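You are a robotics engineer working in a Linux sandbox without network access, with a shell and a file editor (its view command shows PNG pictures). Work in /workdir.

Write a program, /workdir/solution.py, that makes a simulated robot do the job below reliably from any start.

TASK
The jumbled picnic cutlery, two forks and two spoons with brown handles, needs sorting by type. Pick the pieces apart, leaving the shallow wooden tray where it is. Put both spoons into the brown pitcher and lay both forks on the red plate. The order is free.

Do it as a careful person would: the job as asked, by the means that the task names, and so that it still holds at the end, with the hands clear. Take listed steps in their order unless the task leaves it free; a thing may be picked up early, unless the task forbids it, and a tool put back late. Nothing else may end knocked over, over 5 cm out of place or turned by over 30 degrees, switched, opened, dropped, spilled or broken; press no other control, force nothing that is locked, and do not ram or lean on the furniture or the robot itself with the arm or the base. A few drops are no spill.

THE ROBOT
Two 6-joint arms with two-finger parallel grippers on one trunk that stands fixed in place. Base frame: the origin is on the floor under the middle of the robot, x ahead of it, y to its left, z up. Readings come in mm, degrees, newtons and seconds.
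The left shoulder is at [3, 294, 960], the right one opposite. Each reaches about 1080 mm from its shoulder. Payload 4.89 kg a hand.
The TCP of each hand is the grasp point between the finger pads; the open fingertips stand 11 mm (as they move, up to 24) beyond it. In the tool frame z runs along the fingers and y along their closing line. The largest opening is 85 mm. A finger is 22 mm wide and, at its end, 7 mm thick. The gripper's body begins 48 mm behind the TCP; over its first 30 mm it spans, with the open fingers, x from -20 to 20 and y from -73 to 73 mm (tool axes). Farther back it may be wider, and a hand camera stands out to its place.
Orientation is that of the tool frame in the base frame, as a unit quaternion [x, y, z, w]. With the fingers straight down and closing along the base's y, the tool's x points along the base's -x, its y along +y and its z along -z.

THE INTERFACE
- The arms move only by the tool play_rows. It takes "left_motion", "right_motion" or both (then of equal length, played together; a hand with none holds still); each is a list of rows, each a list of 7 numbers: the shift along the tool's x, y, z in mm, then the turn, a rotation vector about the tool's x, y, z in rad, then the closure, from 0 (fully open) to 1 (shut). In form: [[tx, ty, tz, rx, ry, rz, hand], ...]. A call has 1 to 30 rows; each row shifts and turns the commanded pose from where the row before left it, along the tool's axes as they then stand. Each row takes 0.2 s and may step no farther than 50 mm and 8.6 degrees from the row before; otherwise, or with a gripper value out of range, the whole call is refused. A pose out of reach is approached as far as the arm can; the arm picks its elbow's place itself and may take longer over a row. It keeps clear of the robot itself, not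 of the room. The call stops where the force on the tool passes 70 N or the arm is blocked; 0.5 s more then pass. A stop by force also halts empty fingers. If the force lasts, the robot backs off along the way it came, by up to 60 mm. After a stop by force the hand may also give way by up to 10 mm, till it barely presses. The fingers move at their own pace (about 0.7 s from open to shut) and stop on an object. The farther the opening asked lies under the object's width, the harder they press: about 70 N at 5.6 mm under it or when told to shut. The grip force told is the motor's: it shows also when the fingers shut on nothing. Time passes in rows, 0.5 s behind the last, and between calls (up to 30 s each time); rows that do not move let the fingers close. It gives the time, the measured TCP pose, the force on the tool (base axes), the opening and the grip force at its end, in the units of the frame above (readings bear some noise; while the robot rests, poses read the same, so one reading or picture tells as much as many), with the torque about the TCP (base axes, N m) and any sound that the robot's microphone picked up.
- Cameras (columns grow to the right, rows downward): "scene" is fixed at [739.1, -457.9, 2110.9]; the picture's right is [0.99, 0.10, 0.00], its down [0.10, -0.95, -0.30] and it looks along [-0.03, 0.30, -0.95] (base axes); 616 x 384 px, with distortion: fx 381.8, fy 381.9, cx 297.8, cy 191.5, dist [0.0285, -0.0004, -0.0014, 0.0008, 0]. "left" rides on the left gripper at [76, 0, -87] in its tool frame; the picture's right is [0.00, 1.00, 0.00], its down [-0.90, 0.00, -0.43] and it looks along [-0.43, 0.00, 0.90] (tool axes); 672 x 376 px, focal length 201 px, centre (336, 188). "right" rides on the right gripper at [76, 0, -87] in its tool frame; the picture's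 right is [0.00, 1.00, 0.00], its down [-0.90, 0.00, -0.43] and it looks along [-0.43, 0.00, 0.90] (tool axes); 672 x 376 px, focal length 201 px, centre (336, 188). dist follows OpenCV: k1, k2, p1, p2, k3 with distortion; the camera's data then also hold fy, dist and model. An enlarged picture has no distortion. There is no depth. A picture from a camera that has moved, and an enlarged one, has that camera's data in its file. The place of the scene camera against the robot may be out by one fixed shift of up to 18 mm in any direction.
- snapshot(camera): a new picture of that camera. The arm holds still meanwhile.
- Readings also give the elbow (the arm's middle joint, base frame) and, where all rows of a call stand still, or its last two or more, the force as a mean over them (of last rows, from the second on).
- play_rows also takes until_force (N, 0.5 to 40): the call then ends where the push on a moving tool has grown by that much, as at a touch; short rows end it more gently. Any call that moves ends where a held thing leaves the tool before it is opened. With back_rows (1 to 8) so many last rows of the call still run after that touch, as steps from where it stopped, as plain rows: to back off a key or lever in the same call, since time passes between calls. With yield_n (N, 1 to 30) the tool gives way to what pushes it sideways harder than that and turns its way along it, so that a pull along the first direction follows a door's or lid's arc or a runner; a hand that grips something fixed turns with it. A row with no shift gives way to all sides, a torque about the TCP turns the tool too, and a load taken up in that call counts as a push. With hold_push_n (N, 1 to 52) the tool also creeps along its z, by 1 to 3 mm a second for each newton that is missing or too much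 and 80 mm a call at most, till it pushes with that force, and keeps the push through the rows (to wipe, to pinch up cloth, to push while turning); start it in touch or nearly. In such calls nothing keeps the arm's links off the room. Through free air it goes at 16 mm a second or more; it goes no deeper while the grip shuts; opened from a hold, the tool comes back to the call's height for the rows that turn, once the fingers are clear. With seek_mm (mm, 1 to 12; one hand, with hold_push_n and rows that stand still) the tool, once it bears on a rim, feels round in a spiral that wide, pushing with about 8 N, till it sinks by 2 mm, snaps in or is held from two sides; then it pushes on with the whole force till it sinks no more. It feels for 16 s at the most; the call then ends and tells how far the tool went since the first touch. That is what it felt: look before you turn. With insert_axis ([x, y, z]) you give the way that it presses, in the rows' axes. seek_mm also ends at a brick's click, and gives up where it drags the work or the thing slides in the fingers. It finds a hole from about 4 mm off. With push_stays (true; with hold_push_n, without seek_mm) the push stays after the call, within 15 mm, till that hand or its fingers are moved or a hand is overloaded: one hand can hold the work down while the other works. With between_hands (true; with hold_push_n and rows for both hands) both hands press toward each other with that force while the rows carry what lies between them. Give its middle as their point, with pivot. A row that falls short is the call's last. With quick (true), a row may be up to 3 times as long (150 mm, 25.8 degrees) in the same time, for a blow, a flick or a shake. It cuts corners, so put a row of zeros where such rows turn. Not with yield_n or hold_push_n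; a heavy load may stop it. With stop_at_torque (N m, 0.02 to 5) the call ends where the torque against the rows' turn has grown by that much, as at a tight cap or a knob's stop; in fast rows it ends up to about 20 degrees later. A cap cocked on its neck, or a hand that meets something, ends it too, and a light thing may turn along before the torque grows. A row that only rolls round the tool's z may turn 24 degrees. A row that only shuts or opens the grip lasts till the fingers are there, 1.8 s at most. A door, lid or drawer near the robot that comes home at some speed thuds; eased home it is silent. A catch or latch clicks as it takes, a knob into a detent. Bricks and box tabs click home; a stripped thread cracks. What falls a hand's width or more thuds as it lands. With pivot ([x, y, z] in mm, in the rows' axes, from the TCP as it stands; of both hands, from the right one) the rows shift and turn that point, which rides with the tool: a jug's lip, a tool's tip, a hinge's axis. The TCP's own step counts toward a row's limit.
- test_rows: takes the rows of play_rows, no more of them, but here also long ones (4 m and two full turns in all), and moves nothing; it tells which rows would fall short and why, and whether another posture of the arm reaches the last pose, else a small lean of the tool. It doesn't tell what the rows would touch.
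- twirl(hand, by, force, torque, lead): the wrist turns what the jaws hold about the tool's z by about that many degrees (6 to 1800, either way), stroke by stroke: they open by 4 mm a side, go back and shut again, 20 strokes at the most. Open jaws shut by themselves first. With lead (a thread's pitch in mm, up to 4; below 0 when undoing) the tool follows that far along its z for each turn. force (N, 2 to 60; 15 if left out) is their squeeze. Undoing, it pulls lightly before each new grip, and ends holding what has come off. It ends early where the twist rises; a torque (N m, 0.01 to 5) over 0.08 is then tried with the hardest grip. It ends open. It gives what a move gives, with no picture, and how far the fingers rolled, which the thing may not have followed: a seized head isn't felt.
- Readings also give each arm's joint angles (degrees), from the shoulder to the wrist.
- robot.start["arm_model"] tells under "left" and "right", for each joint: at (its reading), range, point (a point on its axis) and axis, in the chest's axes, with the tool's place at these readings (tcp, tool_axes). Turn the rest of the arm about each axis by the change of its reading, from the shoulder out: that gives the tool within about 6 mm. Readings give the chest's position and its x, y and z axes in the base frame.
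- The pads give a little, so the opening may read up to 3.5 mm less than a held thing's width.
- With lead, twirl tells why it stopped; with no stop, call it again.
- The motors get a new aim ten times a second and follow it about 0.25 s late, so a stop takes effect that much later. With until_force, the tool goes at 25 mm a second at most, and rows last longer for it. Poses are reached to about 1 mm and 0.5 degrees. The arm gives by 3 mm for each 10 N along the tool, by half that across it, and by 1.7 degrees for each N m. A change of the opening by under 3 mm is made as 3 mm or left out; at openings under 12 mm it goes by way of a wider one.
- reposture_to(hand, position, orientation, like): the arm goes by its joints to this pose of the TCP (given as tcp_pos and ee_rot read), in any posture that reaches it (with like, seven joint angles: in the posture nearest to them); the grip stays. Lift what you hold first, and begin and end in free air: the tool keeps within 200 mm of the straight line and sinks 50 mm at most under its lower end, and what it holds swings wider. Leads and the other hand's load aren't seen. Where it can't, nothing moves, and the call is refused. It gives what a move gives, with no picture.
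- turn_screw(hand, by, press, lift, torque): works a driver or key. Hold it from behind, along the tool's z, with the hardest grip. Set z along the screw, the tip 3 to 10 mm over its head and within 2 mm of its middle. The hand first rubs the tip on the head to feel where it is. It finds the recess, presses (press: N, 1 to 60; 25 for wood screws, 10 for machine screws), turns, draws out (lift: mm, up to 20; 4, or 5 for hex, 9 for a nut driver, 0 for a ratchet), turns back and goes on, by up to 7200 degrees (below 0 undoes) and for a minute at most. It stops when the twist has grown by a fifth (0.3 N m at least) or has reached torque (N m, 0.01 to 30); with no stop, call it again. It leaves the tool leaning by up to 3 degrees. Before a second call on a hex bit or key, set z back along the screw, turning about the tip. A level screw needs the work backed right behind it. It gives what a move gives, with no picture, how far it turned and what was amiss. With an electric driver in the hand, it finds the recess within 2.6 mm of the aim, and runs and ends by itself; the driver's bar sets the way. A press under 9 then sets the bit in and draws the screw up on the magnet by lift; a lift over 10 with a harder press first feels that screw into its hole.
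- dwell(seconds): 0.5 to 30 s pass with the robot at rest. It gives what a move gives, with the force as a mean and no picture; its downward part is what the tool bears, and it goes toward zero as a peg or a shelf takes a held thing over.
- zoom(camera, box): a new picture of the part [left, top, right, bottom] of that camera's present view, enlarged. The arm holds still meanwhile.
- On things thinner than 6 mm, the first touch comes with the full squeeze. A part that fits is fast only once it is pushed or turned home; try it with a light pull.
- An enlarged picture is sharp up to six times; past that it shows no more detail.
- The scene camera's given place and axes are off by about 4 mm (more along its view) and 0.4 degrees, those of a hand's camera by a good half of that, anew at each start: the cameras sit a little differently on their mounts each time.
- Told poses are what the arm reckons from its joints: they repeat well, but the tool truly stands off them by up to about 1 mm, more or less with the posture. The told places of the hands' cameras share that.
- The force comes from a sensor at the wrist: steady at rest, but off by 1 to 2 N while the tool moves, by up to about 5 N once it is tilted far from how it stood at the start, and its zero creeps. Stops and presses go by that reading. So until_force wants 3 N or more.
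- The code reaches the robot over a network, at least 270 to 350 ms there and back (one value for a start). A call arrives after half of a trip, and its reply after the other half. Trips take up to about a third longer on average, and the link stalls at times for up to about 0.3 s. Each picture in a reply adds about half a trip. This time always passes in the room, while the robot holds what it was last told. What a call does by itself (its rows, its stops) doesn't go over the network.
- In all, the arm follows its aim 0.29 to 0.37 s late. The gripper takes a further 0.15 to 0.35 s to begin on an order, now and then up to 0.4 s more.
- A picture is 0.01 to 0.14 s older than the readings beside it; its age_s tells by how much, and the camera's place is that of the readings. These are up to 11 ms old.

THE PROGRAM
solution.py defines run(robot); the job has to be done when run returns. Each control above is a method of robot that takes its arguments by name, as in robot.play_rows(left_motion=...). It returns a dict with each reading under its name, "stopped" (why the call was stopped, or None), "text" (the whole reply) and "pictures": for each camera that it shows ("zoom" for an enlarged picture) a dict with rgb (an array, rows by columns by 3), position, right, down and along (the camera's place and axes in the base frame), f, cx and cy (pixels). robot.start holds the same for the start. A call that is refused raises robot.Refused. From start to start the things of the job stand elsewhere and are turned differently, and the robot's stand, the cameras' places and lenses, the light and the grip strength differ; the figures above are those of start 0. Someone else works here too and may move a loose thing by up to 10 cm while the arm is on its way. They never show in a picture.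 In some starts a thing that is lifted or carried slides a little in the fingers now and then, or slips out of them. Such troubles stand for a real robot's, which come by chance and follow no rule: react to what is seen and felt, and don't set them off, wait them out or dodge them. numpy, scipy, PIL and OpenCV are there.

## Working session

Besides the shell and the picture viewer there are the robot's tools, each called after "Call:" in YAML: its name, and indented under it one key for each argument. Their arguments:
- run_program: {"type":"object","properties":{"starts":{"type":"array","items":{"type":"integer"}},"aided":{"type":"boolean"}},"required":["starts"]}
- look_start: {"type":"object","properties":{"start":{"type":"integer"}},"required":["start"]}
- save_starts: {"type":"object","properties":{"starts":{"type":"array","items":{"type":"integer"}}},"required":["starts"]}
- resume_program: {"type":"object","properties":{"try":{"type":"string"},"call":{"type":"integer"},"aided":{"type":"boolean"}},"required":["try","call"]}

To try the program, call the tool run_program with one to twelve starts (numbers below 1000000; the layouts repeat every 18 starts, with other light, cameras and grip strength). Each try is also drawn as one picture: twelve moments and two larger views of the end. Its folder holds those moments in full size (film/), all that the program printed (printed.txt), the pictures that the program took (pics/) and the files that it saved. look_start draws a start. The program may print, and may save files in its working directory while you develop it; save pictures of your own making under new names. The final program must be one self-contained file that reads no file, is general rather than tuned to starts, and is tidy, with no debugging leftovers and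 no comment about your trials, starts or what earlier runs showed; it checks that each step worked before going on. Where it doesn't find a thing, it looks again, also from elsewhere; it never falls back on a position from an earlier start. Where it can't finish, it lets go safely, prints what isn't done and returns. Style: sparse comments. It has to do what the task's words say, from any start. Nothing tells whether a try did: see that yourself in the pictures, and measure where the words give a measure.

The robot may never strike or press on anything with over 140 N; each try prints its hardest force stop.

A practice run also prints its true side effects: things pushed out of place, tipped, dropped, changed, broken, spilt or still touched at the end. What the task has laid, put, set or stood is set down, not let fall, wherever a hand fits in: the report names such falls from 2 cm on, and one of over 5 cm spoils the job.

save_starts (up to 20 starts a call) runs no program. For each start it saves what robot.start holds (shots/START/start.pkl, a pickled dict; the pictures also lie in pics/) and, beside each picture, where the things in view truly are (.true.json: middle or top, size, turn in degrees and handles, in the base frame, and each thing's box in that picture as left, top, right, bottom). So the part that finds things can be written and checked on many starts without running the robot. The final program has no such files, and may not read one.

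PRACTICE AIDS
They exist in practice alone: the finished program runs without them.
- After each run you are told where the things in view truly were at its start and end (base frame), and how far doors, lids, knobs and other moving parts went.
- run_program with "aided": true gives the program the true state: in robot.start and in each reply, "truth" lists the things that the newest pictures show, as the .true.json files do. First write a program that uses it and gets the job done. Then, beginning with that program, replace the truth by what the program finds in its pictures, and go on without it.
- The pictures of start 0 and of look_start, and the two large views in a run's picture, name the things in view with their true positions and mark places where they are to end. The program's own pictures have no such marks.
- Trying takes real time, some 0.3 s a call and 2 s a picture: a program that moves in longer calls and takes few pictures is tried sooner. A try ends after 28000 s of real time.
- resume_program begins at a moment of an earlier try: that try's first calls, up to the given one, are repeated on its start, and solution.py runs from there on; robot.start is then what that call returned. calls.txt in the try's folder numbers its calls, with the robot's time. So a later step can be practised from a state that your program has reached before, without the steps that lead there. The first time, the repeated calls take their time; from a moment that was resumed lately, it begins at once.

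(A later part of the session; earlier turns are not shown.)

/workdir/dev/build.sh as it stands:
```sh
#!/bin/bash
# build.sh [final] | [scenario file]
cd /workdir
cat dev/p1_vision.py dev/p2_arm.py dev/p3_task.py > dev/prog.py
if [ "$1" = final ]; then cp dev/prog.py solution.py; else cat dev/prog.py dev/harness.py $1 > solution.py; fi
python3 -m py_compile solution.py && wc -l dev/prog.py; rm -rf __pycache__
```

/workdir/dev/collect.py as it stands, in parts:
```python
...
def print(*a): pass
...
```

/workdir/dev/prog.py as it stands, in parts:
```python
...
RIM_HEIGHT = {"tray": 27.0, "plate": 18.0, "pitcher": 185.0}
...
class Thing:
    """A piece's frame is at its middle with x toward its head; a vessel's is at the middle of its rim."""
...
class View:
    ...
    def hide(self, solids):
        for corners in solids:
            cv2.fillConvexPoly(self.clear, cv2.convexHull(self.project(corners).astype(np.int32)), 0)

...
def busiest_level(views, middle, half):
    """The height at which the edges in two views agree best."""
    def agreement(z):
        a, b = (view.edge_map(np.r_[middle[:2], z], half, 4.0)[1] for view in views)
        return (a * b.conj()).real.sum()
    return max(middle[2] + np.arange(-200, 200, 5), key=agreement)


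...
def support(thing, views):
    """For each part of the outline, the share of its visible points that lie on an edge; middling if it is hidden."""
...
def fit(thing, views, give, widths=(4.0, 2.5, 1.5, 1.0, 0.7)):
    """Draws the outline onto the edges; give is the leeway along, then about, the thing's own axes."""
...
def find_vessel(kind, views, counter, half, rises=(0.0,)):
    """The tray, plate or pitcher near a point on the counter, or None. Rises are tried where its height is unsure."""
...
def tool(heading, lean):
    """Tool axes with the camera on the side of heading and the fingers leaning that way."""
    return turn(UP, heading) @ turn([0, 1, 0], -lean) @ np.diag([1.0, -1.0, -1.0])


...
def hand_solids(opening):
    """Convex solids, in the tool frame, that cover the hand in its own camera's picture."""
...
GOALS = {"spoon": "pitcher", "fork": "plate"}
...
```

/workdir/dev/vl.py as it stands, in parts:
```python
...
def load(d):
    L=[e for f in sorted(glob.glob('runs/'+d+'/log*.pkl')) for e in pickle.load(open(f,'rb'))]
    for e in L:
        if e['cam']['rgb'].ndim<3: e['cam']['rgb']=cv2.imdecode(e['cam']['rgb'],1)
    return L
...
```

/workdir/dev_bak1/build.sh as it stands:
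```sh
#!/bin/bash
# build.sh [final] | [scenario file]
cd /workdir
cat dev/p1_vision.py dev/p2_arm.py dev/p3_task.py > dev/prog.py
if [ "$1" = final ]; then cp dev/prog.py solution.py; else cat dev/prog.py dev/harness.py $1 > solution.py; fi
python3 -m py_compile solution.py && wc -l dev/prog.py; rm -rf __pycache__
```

View /workdir/dev/ends19.png

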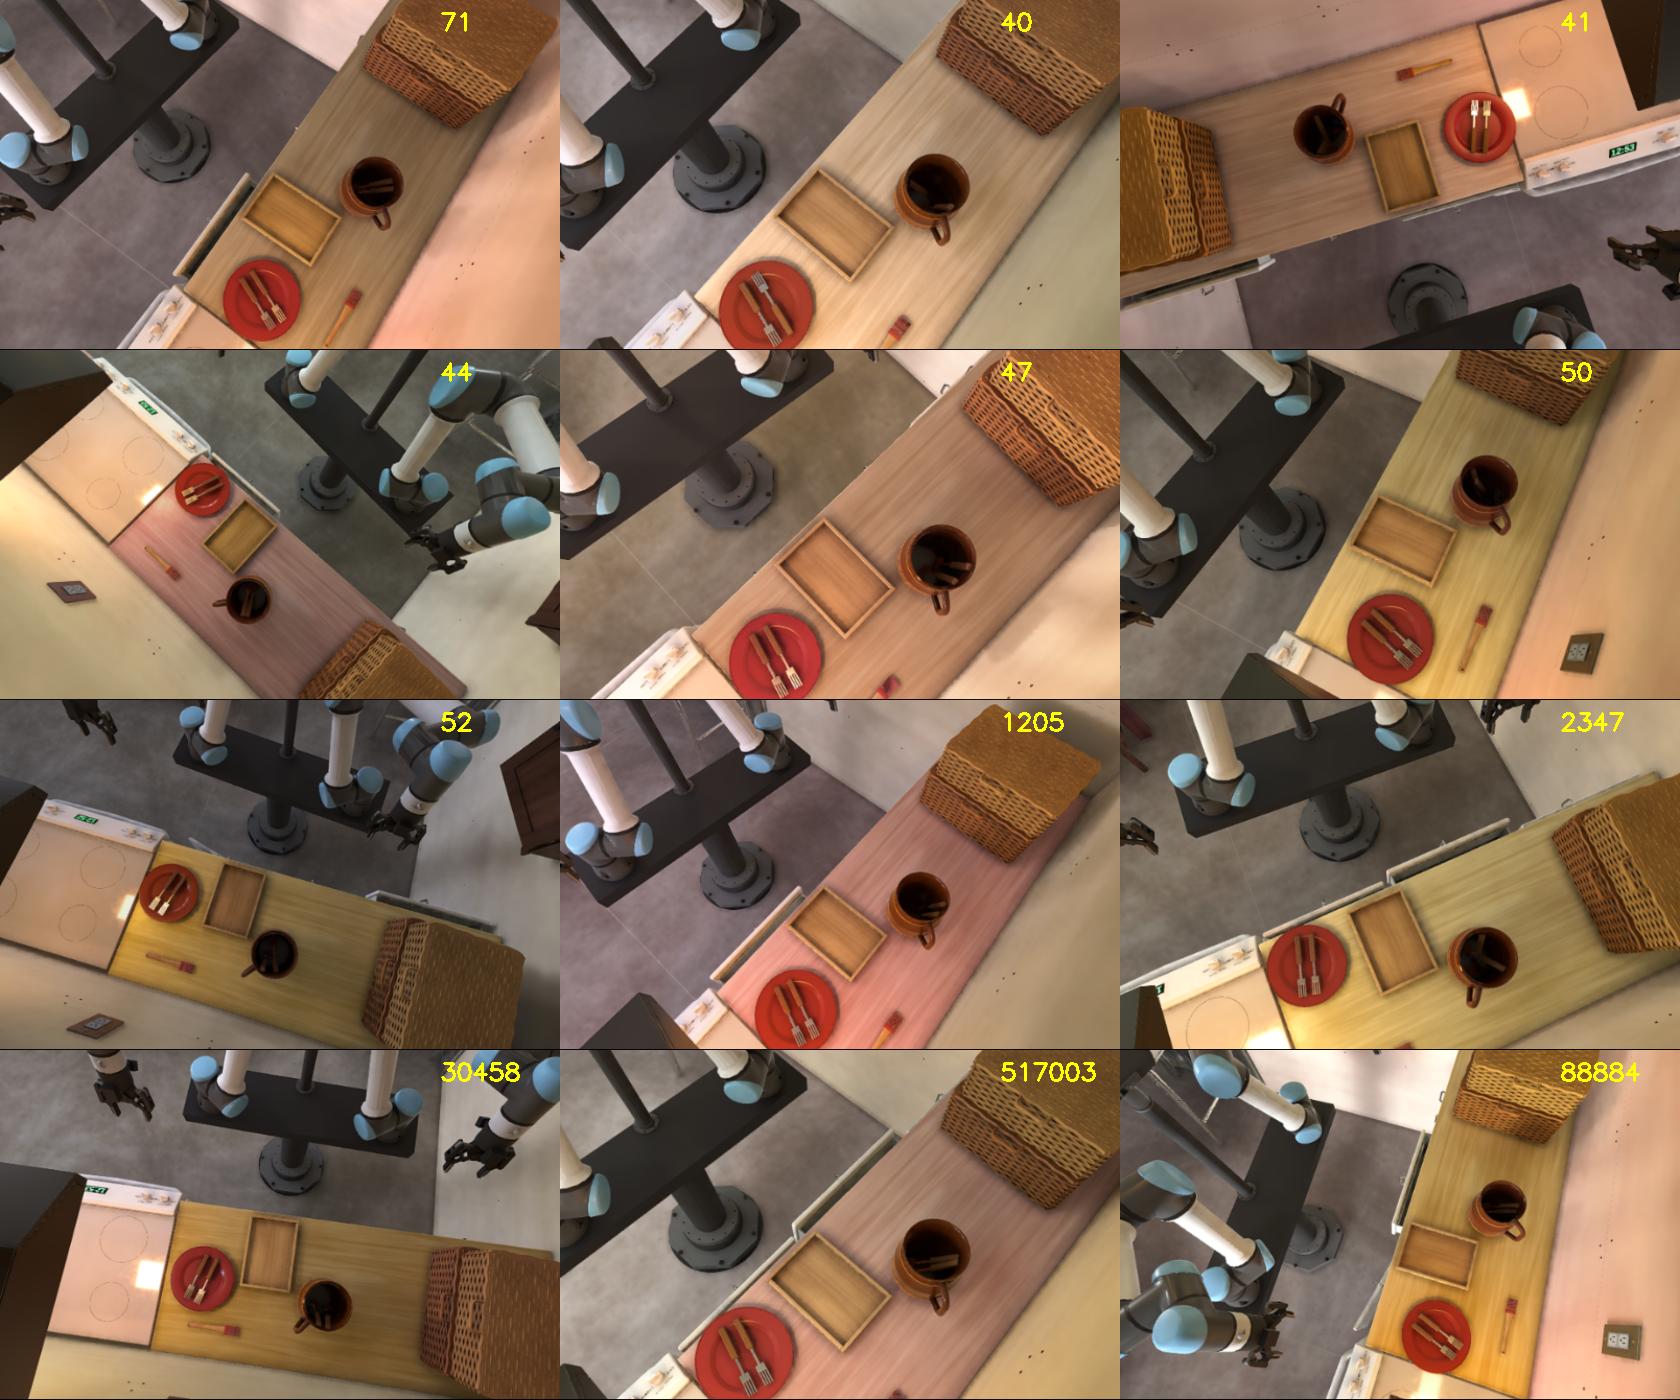

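View /workdir/runs/019_start40/film.png

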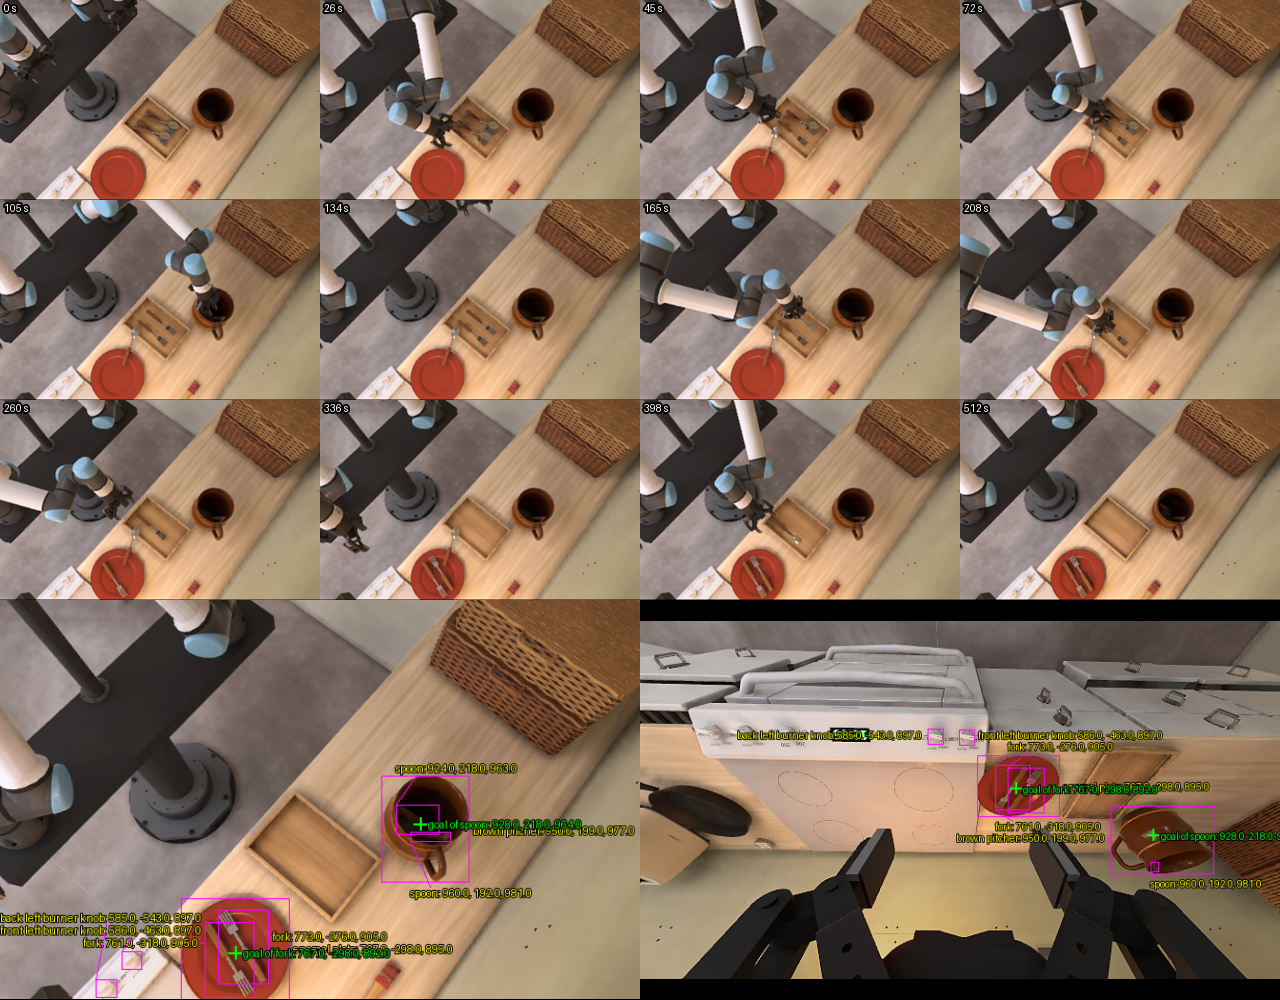

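Call:
run_program:
  starts: [1801,3603,5406,7209,9010,10812,12613,14415,180004,360008,540011,720016]

```text
start 1801: the program ran to its end; ended at 332 s after 140 calls; force stops 0; side effects: none; picture: runs/020_start1801/film.png
truly, at the start (base frame, mm): spoon middle [825.0, 108.0, 925.0], turned 23.0 degrees; brown pitcher middle [1011.0, 272.0, 992.0], turned -41.0 degrees; spoon middle [824.0, 39.0, 925.0], turned 24.0 degrees; fork middle [825.0, 109.0, 915.0], turned -1.0 degrees; enamel plate middle [879.0, -201.0, 910.0], turned -179.0 degrees; fork middle [823.0, 39.0, 915.0], turned -1.0 degrees
truly, at the end (base frame, mm): spoon middle [997.0, 280.0, 984.0], turned -167.0 degrees; brown pitcher middle [1011.0, 272.0, 992.0], turned -41.0 degrees; spoon middle [988.0, 296.0, 979.0], turned -153.0 degrees; fork middle [876.0, -222.0, 921.0], turned -10.0 degrees; enamel plate middle [879.0, -201.0, 910.0], turned -179.0 degrees; fork middle [883.0, -178.0, 921.0], turned -9.0 degrees; back left burner knob middle [646.0, -470.0, 912.0], turned to 0.0 degrees (shut 0.0, open 160.0); front left burner knob middle [648.0, -390.0, 912.0], turned to 0.0 degrees (shut 0.0, open 160.0)
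truly, parts that move: back left burner knob turns from 0 (shut) to 160 (open) degrees: 0 at the start, 0 to 0 on the way, 0 at the end; front left burner knob turns from 0 (shut) to 160 (open) degrees: 0 at the start, 0 to 0 on the way, 0 at the end; pan cabinet drawer slides from 0 (shut) to 395 (open) mm: 0 at the start, 0 to 0 on the way, 0 at the end; linen cabinet top drawer slides from 0 (shut) to 395 (open) mm: 47.7 at the start, 47.7 to 47.7 on the way, 47.7 at the end
Both spoons are in the pitcher and both forks lie on the plate.

start 3603: the program ran to its end; ended at 532 s after 238 calls; force stops 0; side effects: none; picture: runs/020_start3603/film.png
truly, at the start (base frame, mm): spoon middle [750.0, 64.0, 918.0], turned 28.0 degrees; brown pitcher middle [923.0, 241.0, 985.0], turned -37.0 degrees; spoon middle [754.0, -5.0, 918.0], turned 28.0 degrees; fork middle [750.0, 65.0, 907.0], turned 3.0 degrees; enamel plate middle [850.0, -267.0, 903.0], turned 90.0 degrees; fork middle [754.0, -5.0, 907.0], turned 3.0 degrees
truly, at the end (base frame, mm): spoon middle [914.0, 268.0, 980.0], turned -151.0 degrees; brown pitcher middle [923.0, 241.0, 985.0], turned -37.0 degrees; spoon middle [902.0, 256.0, 969.0], turned 154.0 degrees; fork middle [865.0, -235.0, 914.0], turned -17.0 degrees; enamel plate middle [849.0, -267.0, 903.0], turned 91.0 degrees; fork middle [862.0, -287.0, 910.0], turned -17.0 degrees; front left burner knob middle [611.0, -447.0, 905.0], turned to 0.0 degrees (shut 0.0, open 160.0); back left burner knob middle [615.0, -526.0, 905.0], turned to 0.0 degrees (shut 0.0, open 160.0)
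truly, parts that move: front left burner knob turns from 0 (shut) to 160 (open) degrees: 0 at the start, 0 to 0 on the way, 0 at the end; back left burner knob turns from 0 (shut) to 160 (open) degrees: 0 at the start, 0 to 0 on the way, 0 at the end; pan cabinet drawer slides from 0 (shut) to 395 (open) mm: 0 at the start, 0 to 0 on the way, 0 at the end; linen cabinet top drawer slides from 0 (shut) to 395 (open) mm: 0 at the start, 0 to 0 on the way, 0 at the end
Setback: the spoon did not reach the pitcher's floor.
Setback: the fingers met something beside the fork.
Setback: the fingers met something beside the fork.
Setback: the fingers met something beside the fork.
Setback: the fingers met something beside the fork.
Setback: the fingers met something beside the fork.
Both spoons are in the pitcher and both forks lie on the plate.

start 5406: the program ran to its end; ended at 340 s after 143 calls; force stops 0; side effects: none; picture: runs/020_start5406/film.png
truly, at the start (base frame, mm): spoon middle [758.0, -38.0, 920.0], turned 24.0 degrees; brown pitcher middle [943.0, 125.0, 987.0], turned -41.0 degrees; spoon middle [758.0, -108.0, 920.0], turned 24.0 degrees; fork middle [758.0, -38.0, 909.0], turned -1.0 degrees; enamel plate middle [729.0, -361.0, 905.0], turned 155.0 degrees; fork middle [757.0, -108.0, 909.0], turned -1.0 degrees
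truly, at the end (base frame, mm): spoon middle [957.0, 118.0, 992.0], turned 179.0 degrees; brown pitcher middle [943.0, 125.0, 987.0], turned -41.0 degrees; spoon middle [924.0, 146.0, 973.0], turned -163.0 degrees; fork middle [736.0, -339.0, 915.0], turned -20.0 degrees; enamel plate middle [729.0, -361.0, 905.0], turned 155.0 degrees; fork middle [721.0, -379.0, 915.0], turned -20.0 degrees; front left burner knob middle [584.0, -538.0, 907.0], turned to 0.0 degrees (shut 0.0, open 160.0); back left burner knob middle [583.0, -618.0, 907.0], turned to 0.0 degrees (shut 0.0, open 160.0)
truly, parts that move: pan cabinet drawer slides from 0 (shut) to 395 (open) mm: 0 at the start, 0 to 0 on the way, 0 at the end; front left burner knob turns from 0 (shut) to 160 (open) degrees: 0 at the start, 0 to 0 on the way, 0 at the end; linen cabinet top drawer slides from 0 (shut) to 395 (open) mm: 0 at the start, 0 to 0 on the way, 0 at the end; back left burner knob turns from 0 (shut) to 160 (open) degrees: 0 at the start, 0 to 0 on the way, 0 at the end
Both spoons are in the pitcher and both forks lie on the plate.

start 7209: the program ran to its end; ended at 416 s after 183 calls; force stops 0; side effects: none; picture: runs/020_start7209/film.png
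truly, at the start (base frame, mm): spoon middle [740.0, 42.0, 907.0], turned 30.0 degrees; brown pitcher middle [906.0, 225.0, 974.0], turned -35.0 degrees; spoon middle [747.0, -27.0, 907.0], turned 30.0 degrees; fork middle [740.0, 43.0, 896.0], turned 5.0 degrees; enamel plate middle [760.0, -279.0, 892.0], turned -11.0 degrees; fork middle [746.0, -27.0, 896.0], turned 5.0 degrees
truly, at the end (base frame, mm): spoon middle [913.0, 219.0, 977.0], turned -177.0 degrees; brown pitcher middle [906.0, 225.0, 974.0], turned -35.0 degrees; spoon middle [922.0, 265.0, 979.0], turned 160.0 degrees; fork middle [764.0, -257.0, 902.0], turned -13.0 degrees; enamel plate middle [760.0, -279.0, 892.0], turned -11.0 degrees; fork middle [754.0, -300.0, 902.0], turned -14.0 degrees; front left burner knob middle [620.0, -474.0, 894.0], turned to 0.0 degrees (shut 0.0, open 160.0)
truly, parts that move: front left burner knob turns from 0 (shut) to 160 (open) degrees: 0 at the start, 0 to 0 on the way, 0 at the end; back left burner knob turns from 0 (shut) to 160 (open) degrees: 0 at the start, 0 to 0 on the way, 0 at the end; pan cabinet drawer slides from 0 (shut) to 395 (open) mm: 0 at the start, 0 to 0 on the way, 0 at the end; linen cabinet top drawer slides from 0 (shut) to 395 (open) mm: 0 at the start, 0 to 0 on the way, 0 at the end
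Setback: the spoon left the fingers.
Setback: the spoon is not where it was.
Both spoons are in the pitcher and both forks lie on the plate.

start 9010: the program ran to its end; ended at 350 s after 144 calls; force stops 0; side effects: none; picture: runs/020_start9010/film.png
truly, at the start (base frame, mm): spoon middle [732.0, 36.0, 910.0], turned 29.0 degrees; brown pitcher middle [899.0, 217.0, 977.0], turned -35.0 degrees; spoon middle [738.0, -33.0, 910.0], turned 30.0 degrees; fork middle [731.0, 36.0, 899.0], turned 5.0 degrees; enamel plate middle [904.0, -266.0, 895.0], turned -169.0 degrees; fork middle [737.0, -33.0, 899.0], turned 5.0 degrees
truly, at the end (base frame, mm): spoon middle [886.0, 227.0, 967.0], turned -145.0 degrees; brown pitcher middle [899.0, 217.0, 977.0], turned -35.0 degrees; spoon middle [872.0, 240.0, 965.0], turned -144.0 degrees; fork middle [910.0, -245.0, 905.0], turned -14.0 degrees; enamel plate middle [903.0, -266.0, 895.0], turned -169.0 degrees; fork middle [899.0, -287.0, 905.0], turned -15.0 degrees; front left burner knob middle [608.0, -479.0, 897.0], turned to 0.0 degrees (shut 0.0, open 160.0); back left burner knob middle [615.0, -559.0, 897.0], turned to 0.0 degrees (shut 0.0, open 160.0)
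truly, parts that move: pan cabinet drawer slides from 0 (shut) to 395 (open) mm: 0 at the start, 0 to 0 on the way, 0 at the end; front left burner knob turns from 0 (shut) to 160 (open) degrees: 0 at the start, 0 to 0 on the way, 0 at the end; back left burner knob turns from 0 (shut) to 160 (open) degrees: 0 at the start, 0 to 0 on the way, 0 at the end; linen cabinet top drawer slides from 0 (shut) to 395 (open) mm: 0 at the start, 0 to 0 on the way, 0 at the end
Both spoons are in the pitcher and both forks lie on the plate.

start 10812: the program ran to its end; ended at 351 s after 143 calls; force stops 0; side effects: none; picture: runs/020_start10812/film.png
truly, at the start (base frame, mm): spoon middle [795.0, 34.0, 913.0], turned 24.0 degrees; brown pitcher middle [980.0, 198.0, 980.0], turned -41.0 degrees; spoon middle [794.0, -35.0, 913.0], turned 24.0 degrees; fork middle [794.0, 36.0, 902.0], turned -1.0 degrees; enamel plate middle [772.0, -296.0, 898.0], turned 99.0 degrees; fork middle [793.0, -34.0, 902.0], turned -1.0 degrees
truly, at the end (base frame, mm): spoon middle [951.0, 215.0, 966.0], turned -36.0 degrees; brown pitcher middle [980.0, 198.0, 980.0], turned -41.0 degrees; spoon middle [959.0, 223.0, 965.0], turned -151.0 degrees; fork middle [766.0, -316.0, 908.0], turned -15.0 degrees; enamel plate middle [772.0, -296.0, 898.0], turned 99.0 degrees; fork middle [777.0, -276.0, 908.0], turned -15.0 degrees; front left burner knob middle [618.0, -464.0, 900.0], turned to 0.0 degrees (shut 0.0, open 160.0); back left burner knob middle [617.0, -544.0, 900.0], turned to 0.0 degrees (shut 0.0, open 160.0)
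truly, parts that move: pan cabinet drawer slides from 0 (shut) to 395 (open) mm: 0 at the start, 0 to 0 on the way, 0 at the end; front left burner knob turns from 0 (shut) to 160 (open) degrees: 0 at the start, 0 to 0 on the way, 0 at the end; back left burner knob turns from 0 (shut) to 160 (open) degrees: 0 at the start, 0 to 0 on the way, 0 at the end; linen cabinet top drawer slides from 0 (shut) to 395 (open) mm: 55.5 at the start, 55.5 to 55.5 on the way, 55.5 at the end
Both spoons are in the pitcher and both forks lie on the plate.

start 12613: the program ran to its end; ended at 440 s after 177 calls; force stops 0; side effects: none; picture: runs/020_start12613/film.png
truly, at the start (base frame, mm): spoon middle [849.0, 63.0, 925.0], turned 27.0 degrees; brown pitcher middle [1023.0, 239.0, 992.0], turned -37.0 degrees; spoon middle [853.0, -5.0, 925.0], turned 28.0 degrees; fork middle [849.0, 65.0, 914.0], turned 3.0 degrees; enamel plate middle [921.0, -252.0, 910.0], turned 90.0 degrees; fork middle [852.0, -5.0, 914.0], turned 3.0 degrees
truly, at the end (base frame, mm): spoon middle [1014.0, 249.0, 986.0], turned -168.0 degrees; brown pitcher middle [1023.0, 239.0, 992.0], turned -37.0 degrees; spoon middle [1001.0, 262.0, 977.0], turned -148.0 degrees; fork middle [927.0, -231.0, 920.0], turned -14.0 degrees; enamel plate middle [921.0, -252.0, 910.0], turned 90.0 degrees; fork middle [917.0, -273.0, 920.0], turned -14.0 degrees
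truly, parts that move: pan cabinet drawer slides from 0 (shut) to 395 (open) mm: 64.3 at the start, 64.3 to 64.3 on the way, 64.3 at the end; front left burner knob turns from 0 (shut) to 160 (open) degrees: 0 at the start, 0 to 0 on the way, 0 at the end; linen cabinet top drawer slides from 0 (shut) to 395 (open) mm: 0 at the start, 0 to 0 on the way, 0 at the end; back left burner knob turns from 0 (shut) to 160 (open) degrees: 0 at the start, 0 to 0 on the way, 0 at the end
Setback: the spoon left the fingers.
Setback: the spoon left the fingers.
Both spoons are in the pitcher and both forks lie on the plate.

start 14415: the program ran to its end; ended at 324 s after 140 calls; force stops 0; side effects: none; picture: runs/020_start14415/film.png
truly, at the start (base frame, mm): spoon middle [811.0, 75.0, 908.0], turned 20.0 degrees; brown pitcher middle [1007.0, 225.0, 975.0], turned -45.0 degrees; spoon middle [805.0, 6.0, 908.0], turned 20.0 degrees; fork middle [811.0, 76.0, 897.0], turned -5.0 degrees; enamel plate middle [739.0, -235.0, 892.0], turned -161.0 degrees; fork middle [804.0, 6.0, 897.0], turned -5.0 degrees
truly, at the end (base frame, mm): spoon middle [1001.0, 232.0, 967.0], turned -150.0 degrees; brown pitcher middle [1007.0, 225.0, 975.0], turned -45.0 degrees; spoon middle [987.0, 251.0, 960.0], turned -156.0 degrees; fork middle [735.0, -256.0, 903.0], turned -10.0 degrees; enamel plate middle [739.0, -235.0, 892.0], turned -161.0 degrees; fork middle [743.0, -213.0, 903.0], turned -10.0 degrees; back left burner knob middle [593.0, -490.0, 895.0], turned to 0.0 degrees (shut 0.0, open 160.0); front left burner knob middle [600.0, -411.0, 895.0], turned to 0.0 degrees (shut 0.0, open 160.0)
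truly, parts that move: back left burner knob turns from 0 (shut) to 160 (open) degrees: 0 at the start, 0 to 0 on the way, 0 at the end; front left burner knob turns from 0 (shut) to 160 (open) degrees: 0 at the start, 0 to 0 on the way, 0 at the end; pan cabinet drawer slides from 0 (shut) to 395 (open) mm: 30.5 at the start, 30.5 to 30.5 on the way, 30.5 at the end; linen cabinet top drawer slides from 0 (shut) to 395 (open) mm: 48.2 at the start, 48.2 to 48.2 on the way, 48.2 at the end
Both spoons are in the pitcher and both forks lie on the plate.

start 180004: the program ran to its end; ended at 323 s after 139 calls; force stops 0; side effects: none; picture: runs/020_start180004/film.png
truly, at the start (base frame, mm): spoon middle [764.0, 36.0, 910.0], turned 23.0 degrees; brown pitcher middle [950.0, 199.0, 977.0], turned -41.0 degrees; spoon middle [763.0, -34.0, 910.0], turned 24.0 degrees; fork middle [764.0, 37.0, 899.0], turned -1.0 degrees; enamel plate middle [766.0, -298.0, 895.0], turned 11.0 degrees; fork middle [762.0, -33.0, 899.0], turned -1.0 degrees
truly, at the end (base frame, mm): spoon middle [943.0, 209.0, 971.0], turned 179.0 degrees; brown pitcher middle [950.0, 199.0, 977.0], turned -41.0 degrees; spoon middle [929.0, 223.0, 962.0], turned -152.0 degrees; fork middle [759.0, -319.0, 905.0], turned -16.0 degrees; enamel plate middle [766.0, -298.0, 895.0], turned 11.0 degrees; fork middle [771.0, -276.0, 905.0], turned -15.0 degrees; front left burner knob middle [586.0, -463.0, 897.0], turned to 0.0 degrees (shut 0.0, open 160.0); back left burner knob middle [585.0, -543.0, 897.0], turned to 0.0 degrees (shut 0.0, open 160.0)
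truly, parts that move: front left burner knob turns from 0 (shut) to 160 (open) degrees: 0 at the start, 0 to 0 on the way, 0 at the end; back left burner knob turns from 0 (shut) to 160 (open) degrees: 0 at the start, 0 to 0 on the way, 0 at the end; pan cabinet drawer slides from 0 (shut) to 395 (open) mm: 0 at the start, 0 to 0 on the way, 0 at the end; linen cabinet top drawer slides from 0 (shut) to 395 (open) mm: 0 at the start, 0 to 0 on the way, 0 at the end
Both spoons are in the pitcher and both forks lie on the plate.

start 360008: the program ran to its end; ended at 328 s after 140 calls; force stops 0; side effects: none; picture: runs/020_start360008/film.png
truly, at the start (base frame, mm): spoon middle [805.0, 42.0, 918.0], turned 31.0 degrees; brown pitcher middle [968.0, 227.0, 985.0], turned -34.0 degrees; spoon middle [813.0, -27.0, 918.0], turned 31.0 degrees; fork middle [805.0, 43.0, 907.0], turned 6.0 degrees; enamel plate middle [794.0, -271.0, 903.0], turned -88.0 degrees; fork middle [812.0, -27.0, 907.0], turned 6.0 degrees
truly, at the end (base frame, mm): spoon middle [983.0, 222.0, 990.0], turned -175.0 degrees; brown pitcher middle [968.0, 227.0, 985.0], turned -34.0 degrees; spoon middle [946.0, 247.0, 970.0], turned -152.0 degrees; fork middle [798.0, -248.0, 913.0], turned -14.0 degrees; enamel plate middle [794.0, -271.0, 903.0], turned -89.0 degrees; fork middle [789.0, -291.0, 913.0], turned -14.0 degrees
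truly, parts that move: pan cabinet drawer slides from 0 (shut) to 395 (open) mm: 59.4 at the start, 59.4 to 59.4 on the way, 59.4 at the end; front left burner knob turns from 0 (shut) to 160 (open) degrees: 0 at the start, 0 to 0 on the way, 0 at the end; linen cabinet top drawer slides from 0 (shut) to 395 (open) mm: 0 at the start, 0 to 0 on the way, 0 at the end; back left burner knob turns from 0 (shut) to 160 (open) degrees: 0 at the start, 0 to 0 on the way, 0 at the end
Both spoons are in the pitcher and both forks lie on the plate.

start 540011: the program ran to its end; ended at 320 s after 139 calls; force stops 0; side effects: none; picture: runs/020_start540011/film.png
truly, at the start (base frame, mm): spoon middle [748.0, 129.0, 917.0], turned 31.0 degrees; brown pitcher middle [911.0, 315.0, 984.0], turned -34.0 degrees; spoon middle [756.0, 60.0, 917.0], turned 31.0 degrees; fork middle [748.0, 130.0, 907.0], turned 6.0 degrees; enamel plate middle [831.0, -177.0, 902.0], turned -155.0 degrees; fork middle [755.0, 60.0, 907.0], turned 6.0 degrees
truly, at the end (base frame, mm): spoon middle [917.0, 367.0, 989.0], turned -164.0 degrees; brown pitcher middle [911.0, 315.0, 984.0], turned -34.0 degrees; spoon middle [922.0, 311.0, 988.0], turned -174.0 degrees; fork middle [834.0, -153.0, 913.0], turned -7.0 degrees; enamel plate middle [831.0, -177.0, 902.0], turned -155.0 degrees; fork middle [829.0, -199.0, 913.0], turned -7.0 degrees; back left burner knob middle [646.0, -468.0, 904.0], turned to 0.0 degrees (shut 0.0, open 160.0); front left burner knob middle [638.0, -389.0, 904.0], turned to 0.0 degrees (shut 0.0, open 160.0)
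truly, parts that move: back left burner knob turns from 0 (shut) to 160 (open) degrees: 0 at the start, 0 to 0 on the way, 0 at the end; front left burner knob turns from 0 (shut) to 160 (open) degrees: 0 at the start, 0 to 0 on the way, 0 at the end; pan cabinet drawer slides from 0 (shut) to 395 (open) mm: 0 at the start, 0 to 0 on the way, 0 at the end; linen cabinet top drawer slides from 0 (shut) to 395 (open) mm: 0 at the start, 0 to 0 on the way, 0 at the end
Both spoons are in the pitcher and both forks lie on the plate.

start 720016: the program ran to its end; ended at 343 s after 155 calls; force stops 0; side effects: none; picture: runs/020_start720016/film.png
truly, at the start (base frame, mm): spoon middle [741.0, 100.0, 911.0], turned 30.0 degrees; brown pitcher middle [907.0, 283.0, 978.0], turned -35.0 degrees; spoon middle [747.0, 32.0, 911.0], turned 30.0 degrees; fork middle [740.0, 101.0, 900.0], turned 5.0 degrees; enamel plate middle [820.0, -211.0, 896.0], turned 70.0 degrees; fork middle [747.0, 32.0, 900.0], turned 5.0 degrees
truly, at the end (base frame, mm): spoon middle [917.0, 327.0, 982.0], turned -173.0 degrees; brown pitcher middle [907.0, 283.0, 978.0], turned -35.0 degrees; spoon middle [886.0, 301.0, 963.0], turned -169.0 degrees; fork middle [817.0, -232.0, 906.0], turned -10.0 degrees; enamel plate middle [820.0, -211.0, 896.0], turned 70.0 degrees; fork middle [824.0, -188.0, 906.0], turned -10.0 degrees; back left burner knob middle [627.0, -494.0, 898.0], turned to 0.0 degrees (shut 0.0, open 160.0); front left burner knob middle [620.0, -415.0, 898.0], turned to 0.0 degrees (shut 0.0, open 160.0)
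truly, parts that move: back left burner knob turns from 0 (shut) to 160 (open) degrees: 0 at the start, 0 to 0 on the way, 0 at the end; front left burner knob turns from 0 (shut) to 160 (open) degrees: 0 at the start, 0 to 0 on the way, 0 at the end; pan cabinet drawer slides from 0 (shut) to 395 (open) mm: 0 at the start, 0 to 0 on the way, 0 at the end; linen cabinet top drawer slides from 0 (shut) to 395 (open) mm: 0 at the start, 0 to 0 on the way, 0 at the end
Setback: the spoon left the fingers.
Both spoons are in the pitcher and both forks lie on the plate.
```

View /workdir/runs/020_start3603/film.png

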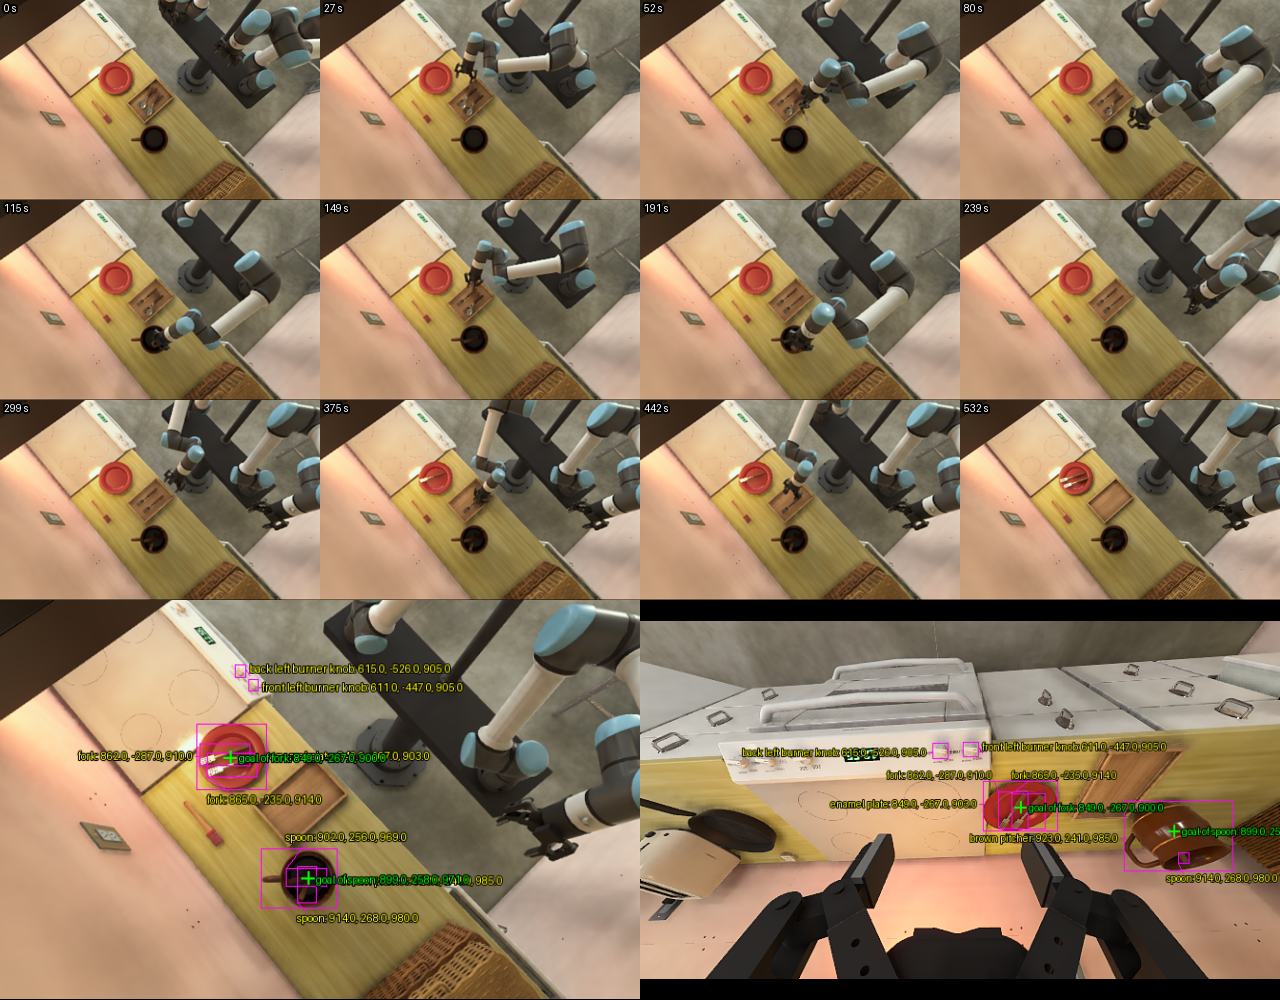

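```bash
cd /workdir && ls runs/020_start3603/pics | grep png | tr '\n' ' '; awk '{printf "%s:%s:%s ", $1,$2,substr($4,1,1)}' runs/020_start3603/calls.txt | cut -c1-3000
```

```text
000_left.png 000_right.png 000_scene.png 004_left.png 005_right.png 010_zoom.png 012_zoom.png 015_zoom.png 019_zoom.png 026_zoom.png 032_zoom.png 033_left.png 037_left.png 039_left.png 042_left.png 050_zoom.png 052_zoom.png 056_zoom.png 057_left.png 061_left.png 063_left.png 066_left.png 074_zoom.png 076_zoom.png 079_zoom.png 081_zoom.png 085_zoom.png 092_zoom.png 097_zoom.png 098_left.png 102_left.png 104_left.png 107_left.png 114_zoom.png 117_zoom.png 119_zoom.png 126_zoom.png 129_zoom.png 136_zoom.png 138_zoom.png 140_zoom.png 144_zoom.png 151_zoom.png 153_zoom.png 155_zoom.png 158_zoom.png 166_zoom.png 169_zoom.png 170_right.png 175_right.png 179_zoom.png 181_zoom.png 184_zoom.png 186_zoom.png 188_zoom.png 191_zoom.png 198_zoom.png 200_zoom.png 202_zoom.png 206_zoom.png 212_zoom.png 214_zoom.png 216_zoom.png 220_zoom.png 227_zoom.png 229_zoom.png 232_zoom.png 235_zoom.png 241_zoom.png 243_zoom.png 246_zoom.png 249_zoom.png 256_zoom.png 259_zoom.png 260_right.png 265_right.png 269_zoom.png 271_zoom.png 273_zoom.png 275_zoom.png 1:2.9:p 2:5.6:p 3:5.9:s 4:6.5:s 5:11.8:p 6:18.6:p 7:19.0:z 8:21.2:p 9:21.6:z 10:26.9:p 11:27.3:z 12:29.6:p 13:34.6:p 14:34.9:z 15:36.9:p 16:39.3:p 17:40.9:p 18:42.9:p 19:44.2:p 20:44.6:z 21:52.2:p 22:56.4:p 23:57.6:p 24:58.0:z 25:58.8:s 26:61.5:p 27:66.9:p 28:67.3:s 29:70.3:p 30:70.7:s 31:73.5:p 32:74.0:s 33:78.5:p 34:80.2:p 35:81.9:p 36:83.3:p 37:89.8:p 38:90.1:z 39:91.6:p 40:92.0:z 41:99.0:p 42:100.2:p 43:100.6:z 44:101.4:s 45:103.2:p 46:107.8:p 47:108.2:s 48:111.3:p 49:111.6:s 50:114.5:p 51:114.9:s 52:118.5:p 53:120.3:p 54:125.2:p 55:126.8:p 56:133.3:p 57:133.7:z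 58:137.8:p 59:138.2:z 60:140.5:p 61:140.9:z 62:146.3:p 63:146.7:z 64:149.0:p 65:153.8:p 66:154.3:z 67:156.2:p 68:158.7:p 69:160.3:p 70:162.3:p 71:163.5:p 72:163.9:z 73:179.5:p 74:185.4:p 75:186.6:p 76:187.0:z 77:187.8:s 78:190.9:p 79:196.4:p 80:196.8:s 81:199.8:p 82:200.2:s 83:203.1:p 84:203.4:s 85:207.1:p 86:209.2:p 87:213.9:p 88:215.8:p 89:222.2:p 90:222.6:z 91:226.8:p 92:227.2:z 93:229.4:p 94:229.9:z 95:239.4:p 96:242.8:p 97:249.9:p 98:253.7:p 99:254.1:z 100:256.3:p 101:261.2:p 102:261.6:z 103:263.6:p 104:266.0:p 105:267.6:p 106:269.2:p 107:272.6:p 108:273.0:z 109:275.3:p 110:275.7:z 111:280.3:p 112:280.7:z 113:282.9:p 114:287.7:p 115:288.1:z 116:290.1:p 117:292.6:p 118:294.3:p 119:295.9:p 120:299.1:p 121:299.6:z 122:301.8:p 123:302.2:z 124:306.9:p 125:307.3:z 126:309.5:p 127:314.4:p 128:314.8:z 129:316.7:p 130:319.4:p 131:320.6:p 132:322.5:p 133:324.5:p 134:325.7:p 135:326.1:z 136:329.5:p 137:330.7:p 138:331.2:z 139:332.0:s 140:333.4:p 141:335.8:p 142:338.3:p 143:338.7:s 144:340.9:p 145:343.0:p 146:346.4:p 147:346.8:z 148:348.9:p 149:349.3:z 150:354.8:p 151:355.2:z 152:357.4:p 153:357.8:z 154:362.4:p 155:362.8:z 156:365.2:p 157:370.0:p 158:370.4:z 159:372.3:p 160:374.7:p 161:376.4:p 162:378.0:p 163:381.3:p 164:381.7:z 165:383.9:p 166:384.3:z 167:389.3:p 168:389.6:z 169:391.6:p 170:396.5:p 171:396.9:z 172:398.9:p 173:401.4:p 174:403.0:p 175:404.6:p 176:407.6:p 177:408.0:z 178:410.2:p 179:410.6:z 180:415.6:p 181:415.9:z 182:418.1:p 183:420.2:p 184:420.6:z 185:422.4:p 186:424.1:p 187:426.8:p 188:428.9:p 189:430.9:p 190:434.3:p 191:434.6:z 192:436.9:p 193:437.3:z 194:441.8:p 195:442.2:z 196:444.5:p 197:449.4:p 198:449.8:z 199:451.7:p 200:454.2:p 201:455.8:p 202:457.5:p 203:460.7:p 204:461.1:z 205:463.5:p 206:463.9:z 207:468.4:p 208:468.8:z 209:471.0:p 210:475.8:p 211:476.2:z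 212:478.1:p 213:480.8:p 214:482.0:p 215:483.6:p 216:485.6:p 217:486.9:p 218:487.3:z 219:490.7:p 220:492.0:p 221:492.3:z 222:493.1:s 223:494.6:p 224:496.9:p 225:499.7:p 226:500.1:s 227:502.3:p 228:504.3:p 229:507.3:p 230:507.7:z 231:509.9:p 232:510.3:z 233:515.9:p 234:516.3:z 235:518.5:p 236:518.9:z 237:528.0:p 238:531.8:p 
```

```bash
cd /workdir && dev/build.sh
```

```text
1373 dev/prog.py
```

Call:
run_program:
  starts: [3603]
  aided: true

```text
start 3603: the program ran to its end; ended at 345 s after 151 calls; force stops 0; side effects: none; picture: runs/021_start3603/film.png
truly, at the start (base frame, mm): spoon middle [750.0, 64.0, 918.0], turned 28.0 degrees; brown pitcher middle [923.0, 241.0, 985.0], turned -37.0 degrees; spoon middle [754.0, -5.0, 918.0], turned 28.0 degrees; fork middle [750.0, 65.0, 907.0], turned 3.0 degrees; enamel plate middle [850.0, -267.0, 903.0], turned 90.0 degrees; fork middle [754.0, -5.0, 907.0], turned 3.0 degrees
truly, at the end (base frame, mm): spoon middle [912.0, 280.0, 978.0], turned 162.0 degrees; brown pitcher middle [923.0, 241.0, 985.0], turned -37.0 degrees; spoon middle [903.0, 255.0, 970.0], turned 176.0 degrees; fork middle [855.0, -243.0, 913.0], turned -15.0 degrees; enamel plate middle [849.0, -267.0, 903.0], turned 91.0 degrees; fork middle [845.0, -287.0, 913.0], turned -14.0 degrees; front left burner knob middle [611.0, -447.0, 905.0], turned to 0.0 degrees (shut 0.0, open 160.0); back left burner knob middle [615.0, -526.0, 905.0], turned to 0.0 degrees (shut 0.0, open 160.0)
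truly, parts that move: front left burner knob turns from 0 (shut) to 160 (open) degrees: 0 at the start, 0 to 0 on the way, 0 at the end; back left burner knob turns from 0 (shut) to 160 (open) degrees: 0 at the start, 0 to 0 on the way, 0 at the end; pan cabinet drawer slides from 0 (shut) to 395 (open) mm: 0 at the start, 0 to 0 on the way, 0 at the end; linen cabinet top drawer slides from 0 (shut) to 395 (open) mm: 0 at the start, 0 to 0 on the way, 0 at the end
Setback: the fork is not where it was.
Both spoons are in the pitcher and both forks lie on the plate.
```

```bash
cd /workdir && cat runs/020_start3603/pics/005_right.json | head -c 700; echo; cat > dev/t53.py <<'E'
import sys,json,glob,pickle; sys.path.insert(0,'dev')
from prog import *
np.set_printoptions(suppress=True, precision=1, linewidth=200)
L=pickle.load(open('runs/021_start3603/log00.pkl','rb'))
ims=[]
for e,name in zip(L[:2],('004_left','005_right')):
    for d in ('020','021'):
        cam=dict(e['cam']); cam['rgb']=cv2.imread(f'runs/{d}_start3603/pics/{name}.png')[...,::-1].copy()
        v=View(cam); f=fit(Thing('fingers',e['p'],e['R'][:,[1,2,0]]),[v],[5,5,5,0,0,0],(3,2,1.2,.8,.5))
        print(d,name,(f.p-e['p'])@e['R'],'%.2f'%f.score,np.round(100*support(f,[v])),e['errors'])
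E
python3 dev/t53.py; grep -E 'measure|~ follow' runs/021_start3603/out.txt | cut -c1-150
```

```text
{"position": [543.7, -218.0, 1371.3], "right": [-0.1726, 0.985, -0.001], "down": [0.5861, 0.1036, 0.8036], "along": [0.7917, 0.1381, -0.5952], "f": 200.8, "cx": 336.0, "cy": 188.0, "age_s": 0.034}
020 004_left [0.3 1.5 4. ] 0.72 [100. 100.  81.  61.  75.] [array([0.3, 1.5, 4. ])]
021 004_left [0.3 1.5 4. ] 0.73 [100. 100.  81.  61.  81.] [array([0.3, 1.5, 4. ])]
020 005_right [-3.6 -0.9  2.2] 0.74 [100. 100.  82.  65.  70.] [array([-3.6, -0.9,  2.2])]
021 005_right [-3.6 -0.9  2.2] 0.75 [100. 100.  82.  65.  75.] [array([-3.6, -0.9,  2.2])]
  = measure spoon[754.8  -5.7 918.6] h28.3 p4.9 r1 s0.90 err[ 1. -1.  1.] last [ 98. 100.  98.  79.] counter 889.5
  ~ follow {'until_force': 4} False off [-0.1 -0.1  0.1] F [-0.2, -1.1, 1.6]
    ~ follow {'until_force': 3} True off [ 0.7  0.2 14.3] F [-0.5, -0.9, 2.3]
  = measure spoon[751.4  63.7 916.7] h27.7 p4.1 r2 s0.86 err[ 1. -0. -1.] last [98. 99. 97. 76.] counter 891.2
  ~ follow {'until_force': 4} False off [0.4 0.1 0.2] F [-0.2, -1.2, 1.8]
    ~ follow {'until_force': 3} True off [-0.9 -0.1 10.6] F [-0.2, -0.3, 3.1]
  = measure fork[753.1  -4.7 908.3] h2.8 p-1.4 r0 s0.92 err[-1.  0.  1.] last [95. 99. 90. 98.] counter 891.6
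  ~ follow {'until_force': 4} True off [0.  0.5 4.4] F [-0.3, 0.2, 1.7]
  ~ follow {'until_force': 3} True off [ 0.2 -0.1 15.9] F [0.0, 0.5, 1.5]
  !! measure Trouble('the fork is not where it was')
  = measure fork[723.4  14.9 907.4] h-5.2 p-0.6 r-2 s0.93 err[-1. -0.  0.] last [94. 99. 93. 98.] counter 891.4
  ~ follow {'until_force': 4} True off [-0.3  0.4  4.7] F [-0.1, 0.9, 1.1]
  ~ follow {'until_force': 3} True off [-0.3  0.5 16.5] F [0.1, 0.4, 1.3]
```

```bash
cd /workdir && grep -v '# pic' runs/021_start3603/out.txt | head -8 | cut -c1-130; cat > dev/t54.py <<'E'
import sys,json,glob,pickle; sys.path.insert(0,'dev')
from prog import *
np.set_printoptions(suppress=True, precision=1, linewidth=200)
def pic(f):
    c=json.load(open(f[:-4]+'.json')); c['rgb']=cv2.imread(f)[...,::-1].copy(); return c
def survey_views(d):
    vs=[]
    for name,o in (('004_left',1),('005_right',-1)):
        p,R=np.array([650.,200*o,1330]),tool(180-10*o,-28); v=View(pic(f'{d}/pics/{name}.png'))
        s0=json.load(open(f'{d}/pics/000_{name[4:]}.json'))
        f=fit(Thing('fingers',p,R[:,[1,2,0]]),[v],[5,5,5,0,0,0],(3,2,1.2,.8,.5)); v.position-=f.p-p
        v.hide(p+s@R.T for s in hand_solids(85)); vs.append(v)
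    return vs
if __name__=='__main__':
  for d in [x for a in sys.argv[1:] for x in sorted(glob.glob('runs/'+a))]:
    views=survey_views(d); middle,half=np.array([870.,0,900]),(350,550); middle[2]=b=busiest_level(views,middle,half)
    found={k:find_vessel(k,views,middle,half,np.arange(-35,10,7)) for k in GOALS.values()}
    zs=[v.p[2]-RIM_HEIGHT[k] for k,v in found.items()]; middle[2]=np.mean(zs); tr=find_vessel('tray',views,middle,half)
    print(d,int(d.split('start')[1])%18,b,np.array(zs),*['%.2f'%v.score for v in found.values()],tr and (tr.p,round(tr.score,2)),flush=True)
E
python3 dev/t54.py '02?_start3603'
```

```text
> survey t=0
  = find_vessel pitcher pitcher[ 908.2  261.6 1068.7] h-0.0 p0.0 r-0 s0.98
  = find_vessel plate plate[ 852.2 -270.2  905.1] h0.0 p-0.0 r-0 s0.98 err[ 2. -3.  2.]
  = find_vessel tray tray[755.1  28.1 912.4] h2.9 p-0.0 r-0 s0.81
> inspect [755.  28. 912.] t=6
  > park right t=6
  = find_vessel tray tray[758.3  29.8 912.4] h3.1 p0.0 r0 s0.84
  = find_pieces [spoon[754.1  -5.6 917.9] h28.3 p3.8 r4 s0.94 err[ 0. -1. -0.]; fork[750.1  64.  906.4] h3.2 p0.1 r1 s0.75 err[ 0.
runs/020_start3603 3 895.0 [883.5 887.2] 0.98 0.98 (array([754.2,  27.5, 912.4]), 0.8)
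runs/021_start3603 3 895.0 [883.3 887.3] 0.98 0.97 (array([754.9,  27.3, 912.3]), 0.82)
```

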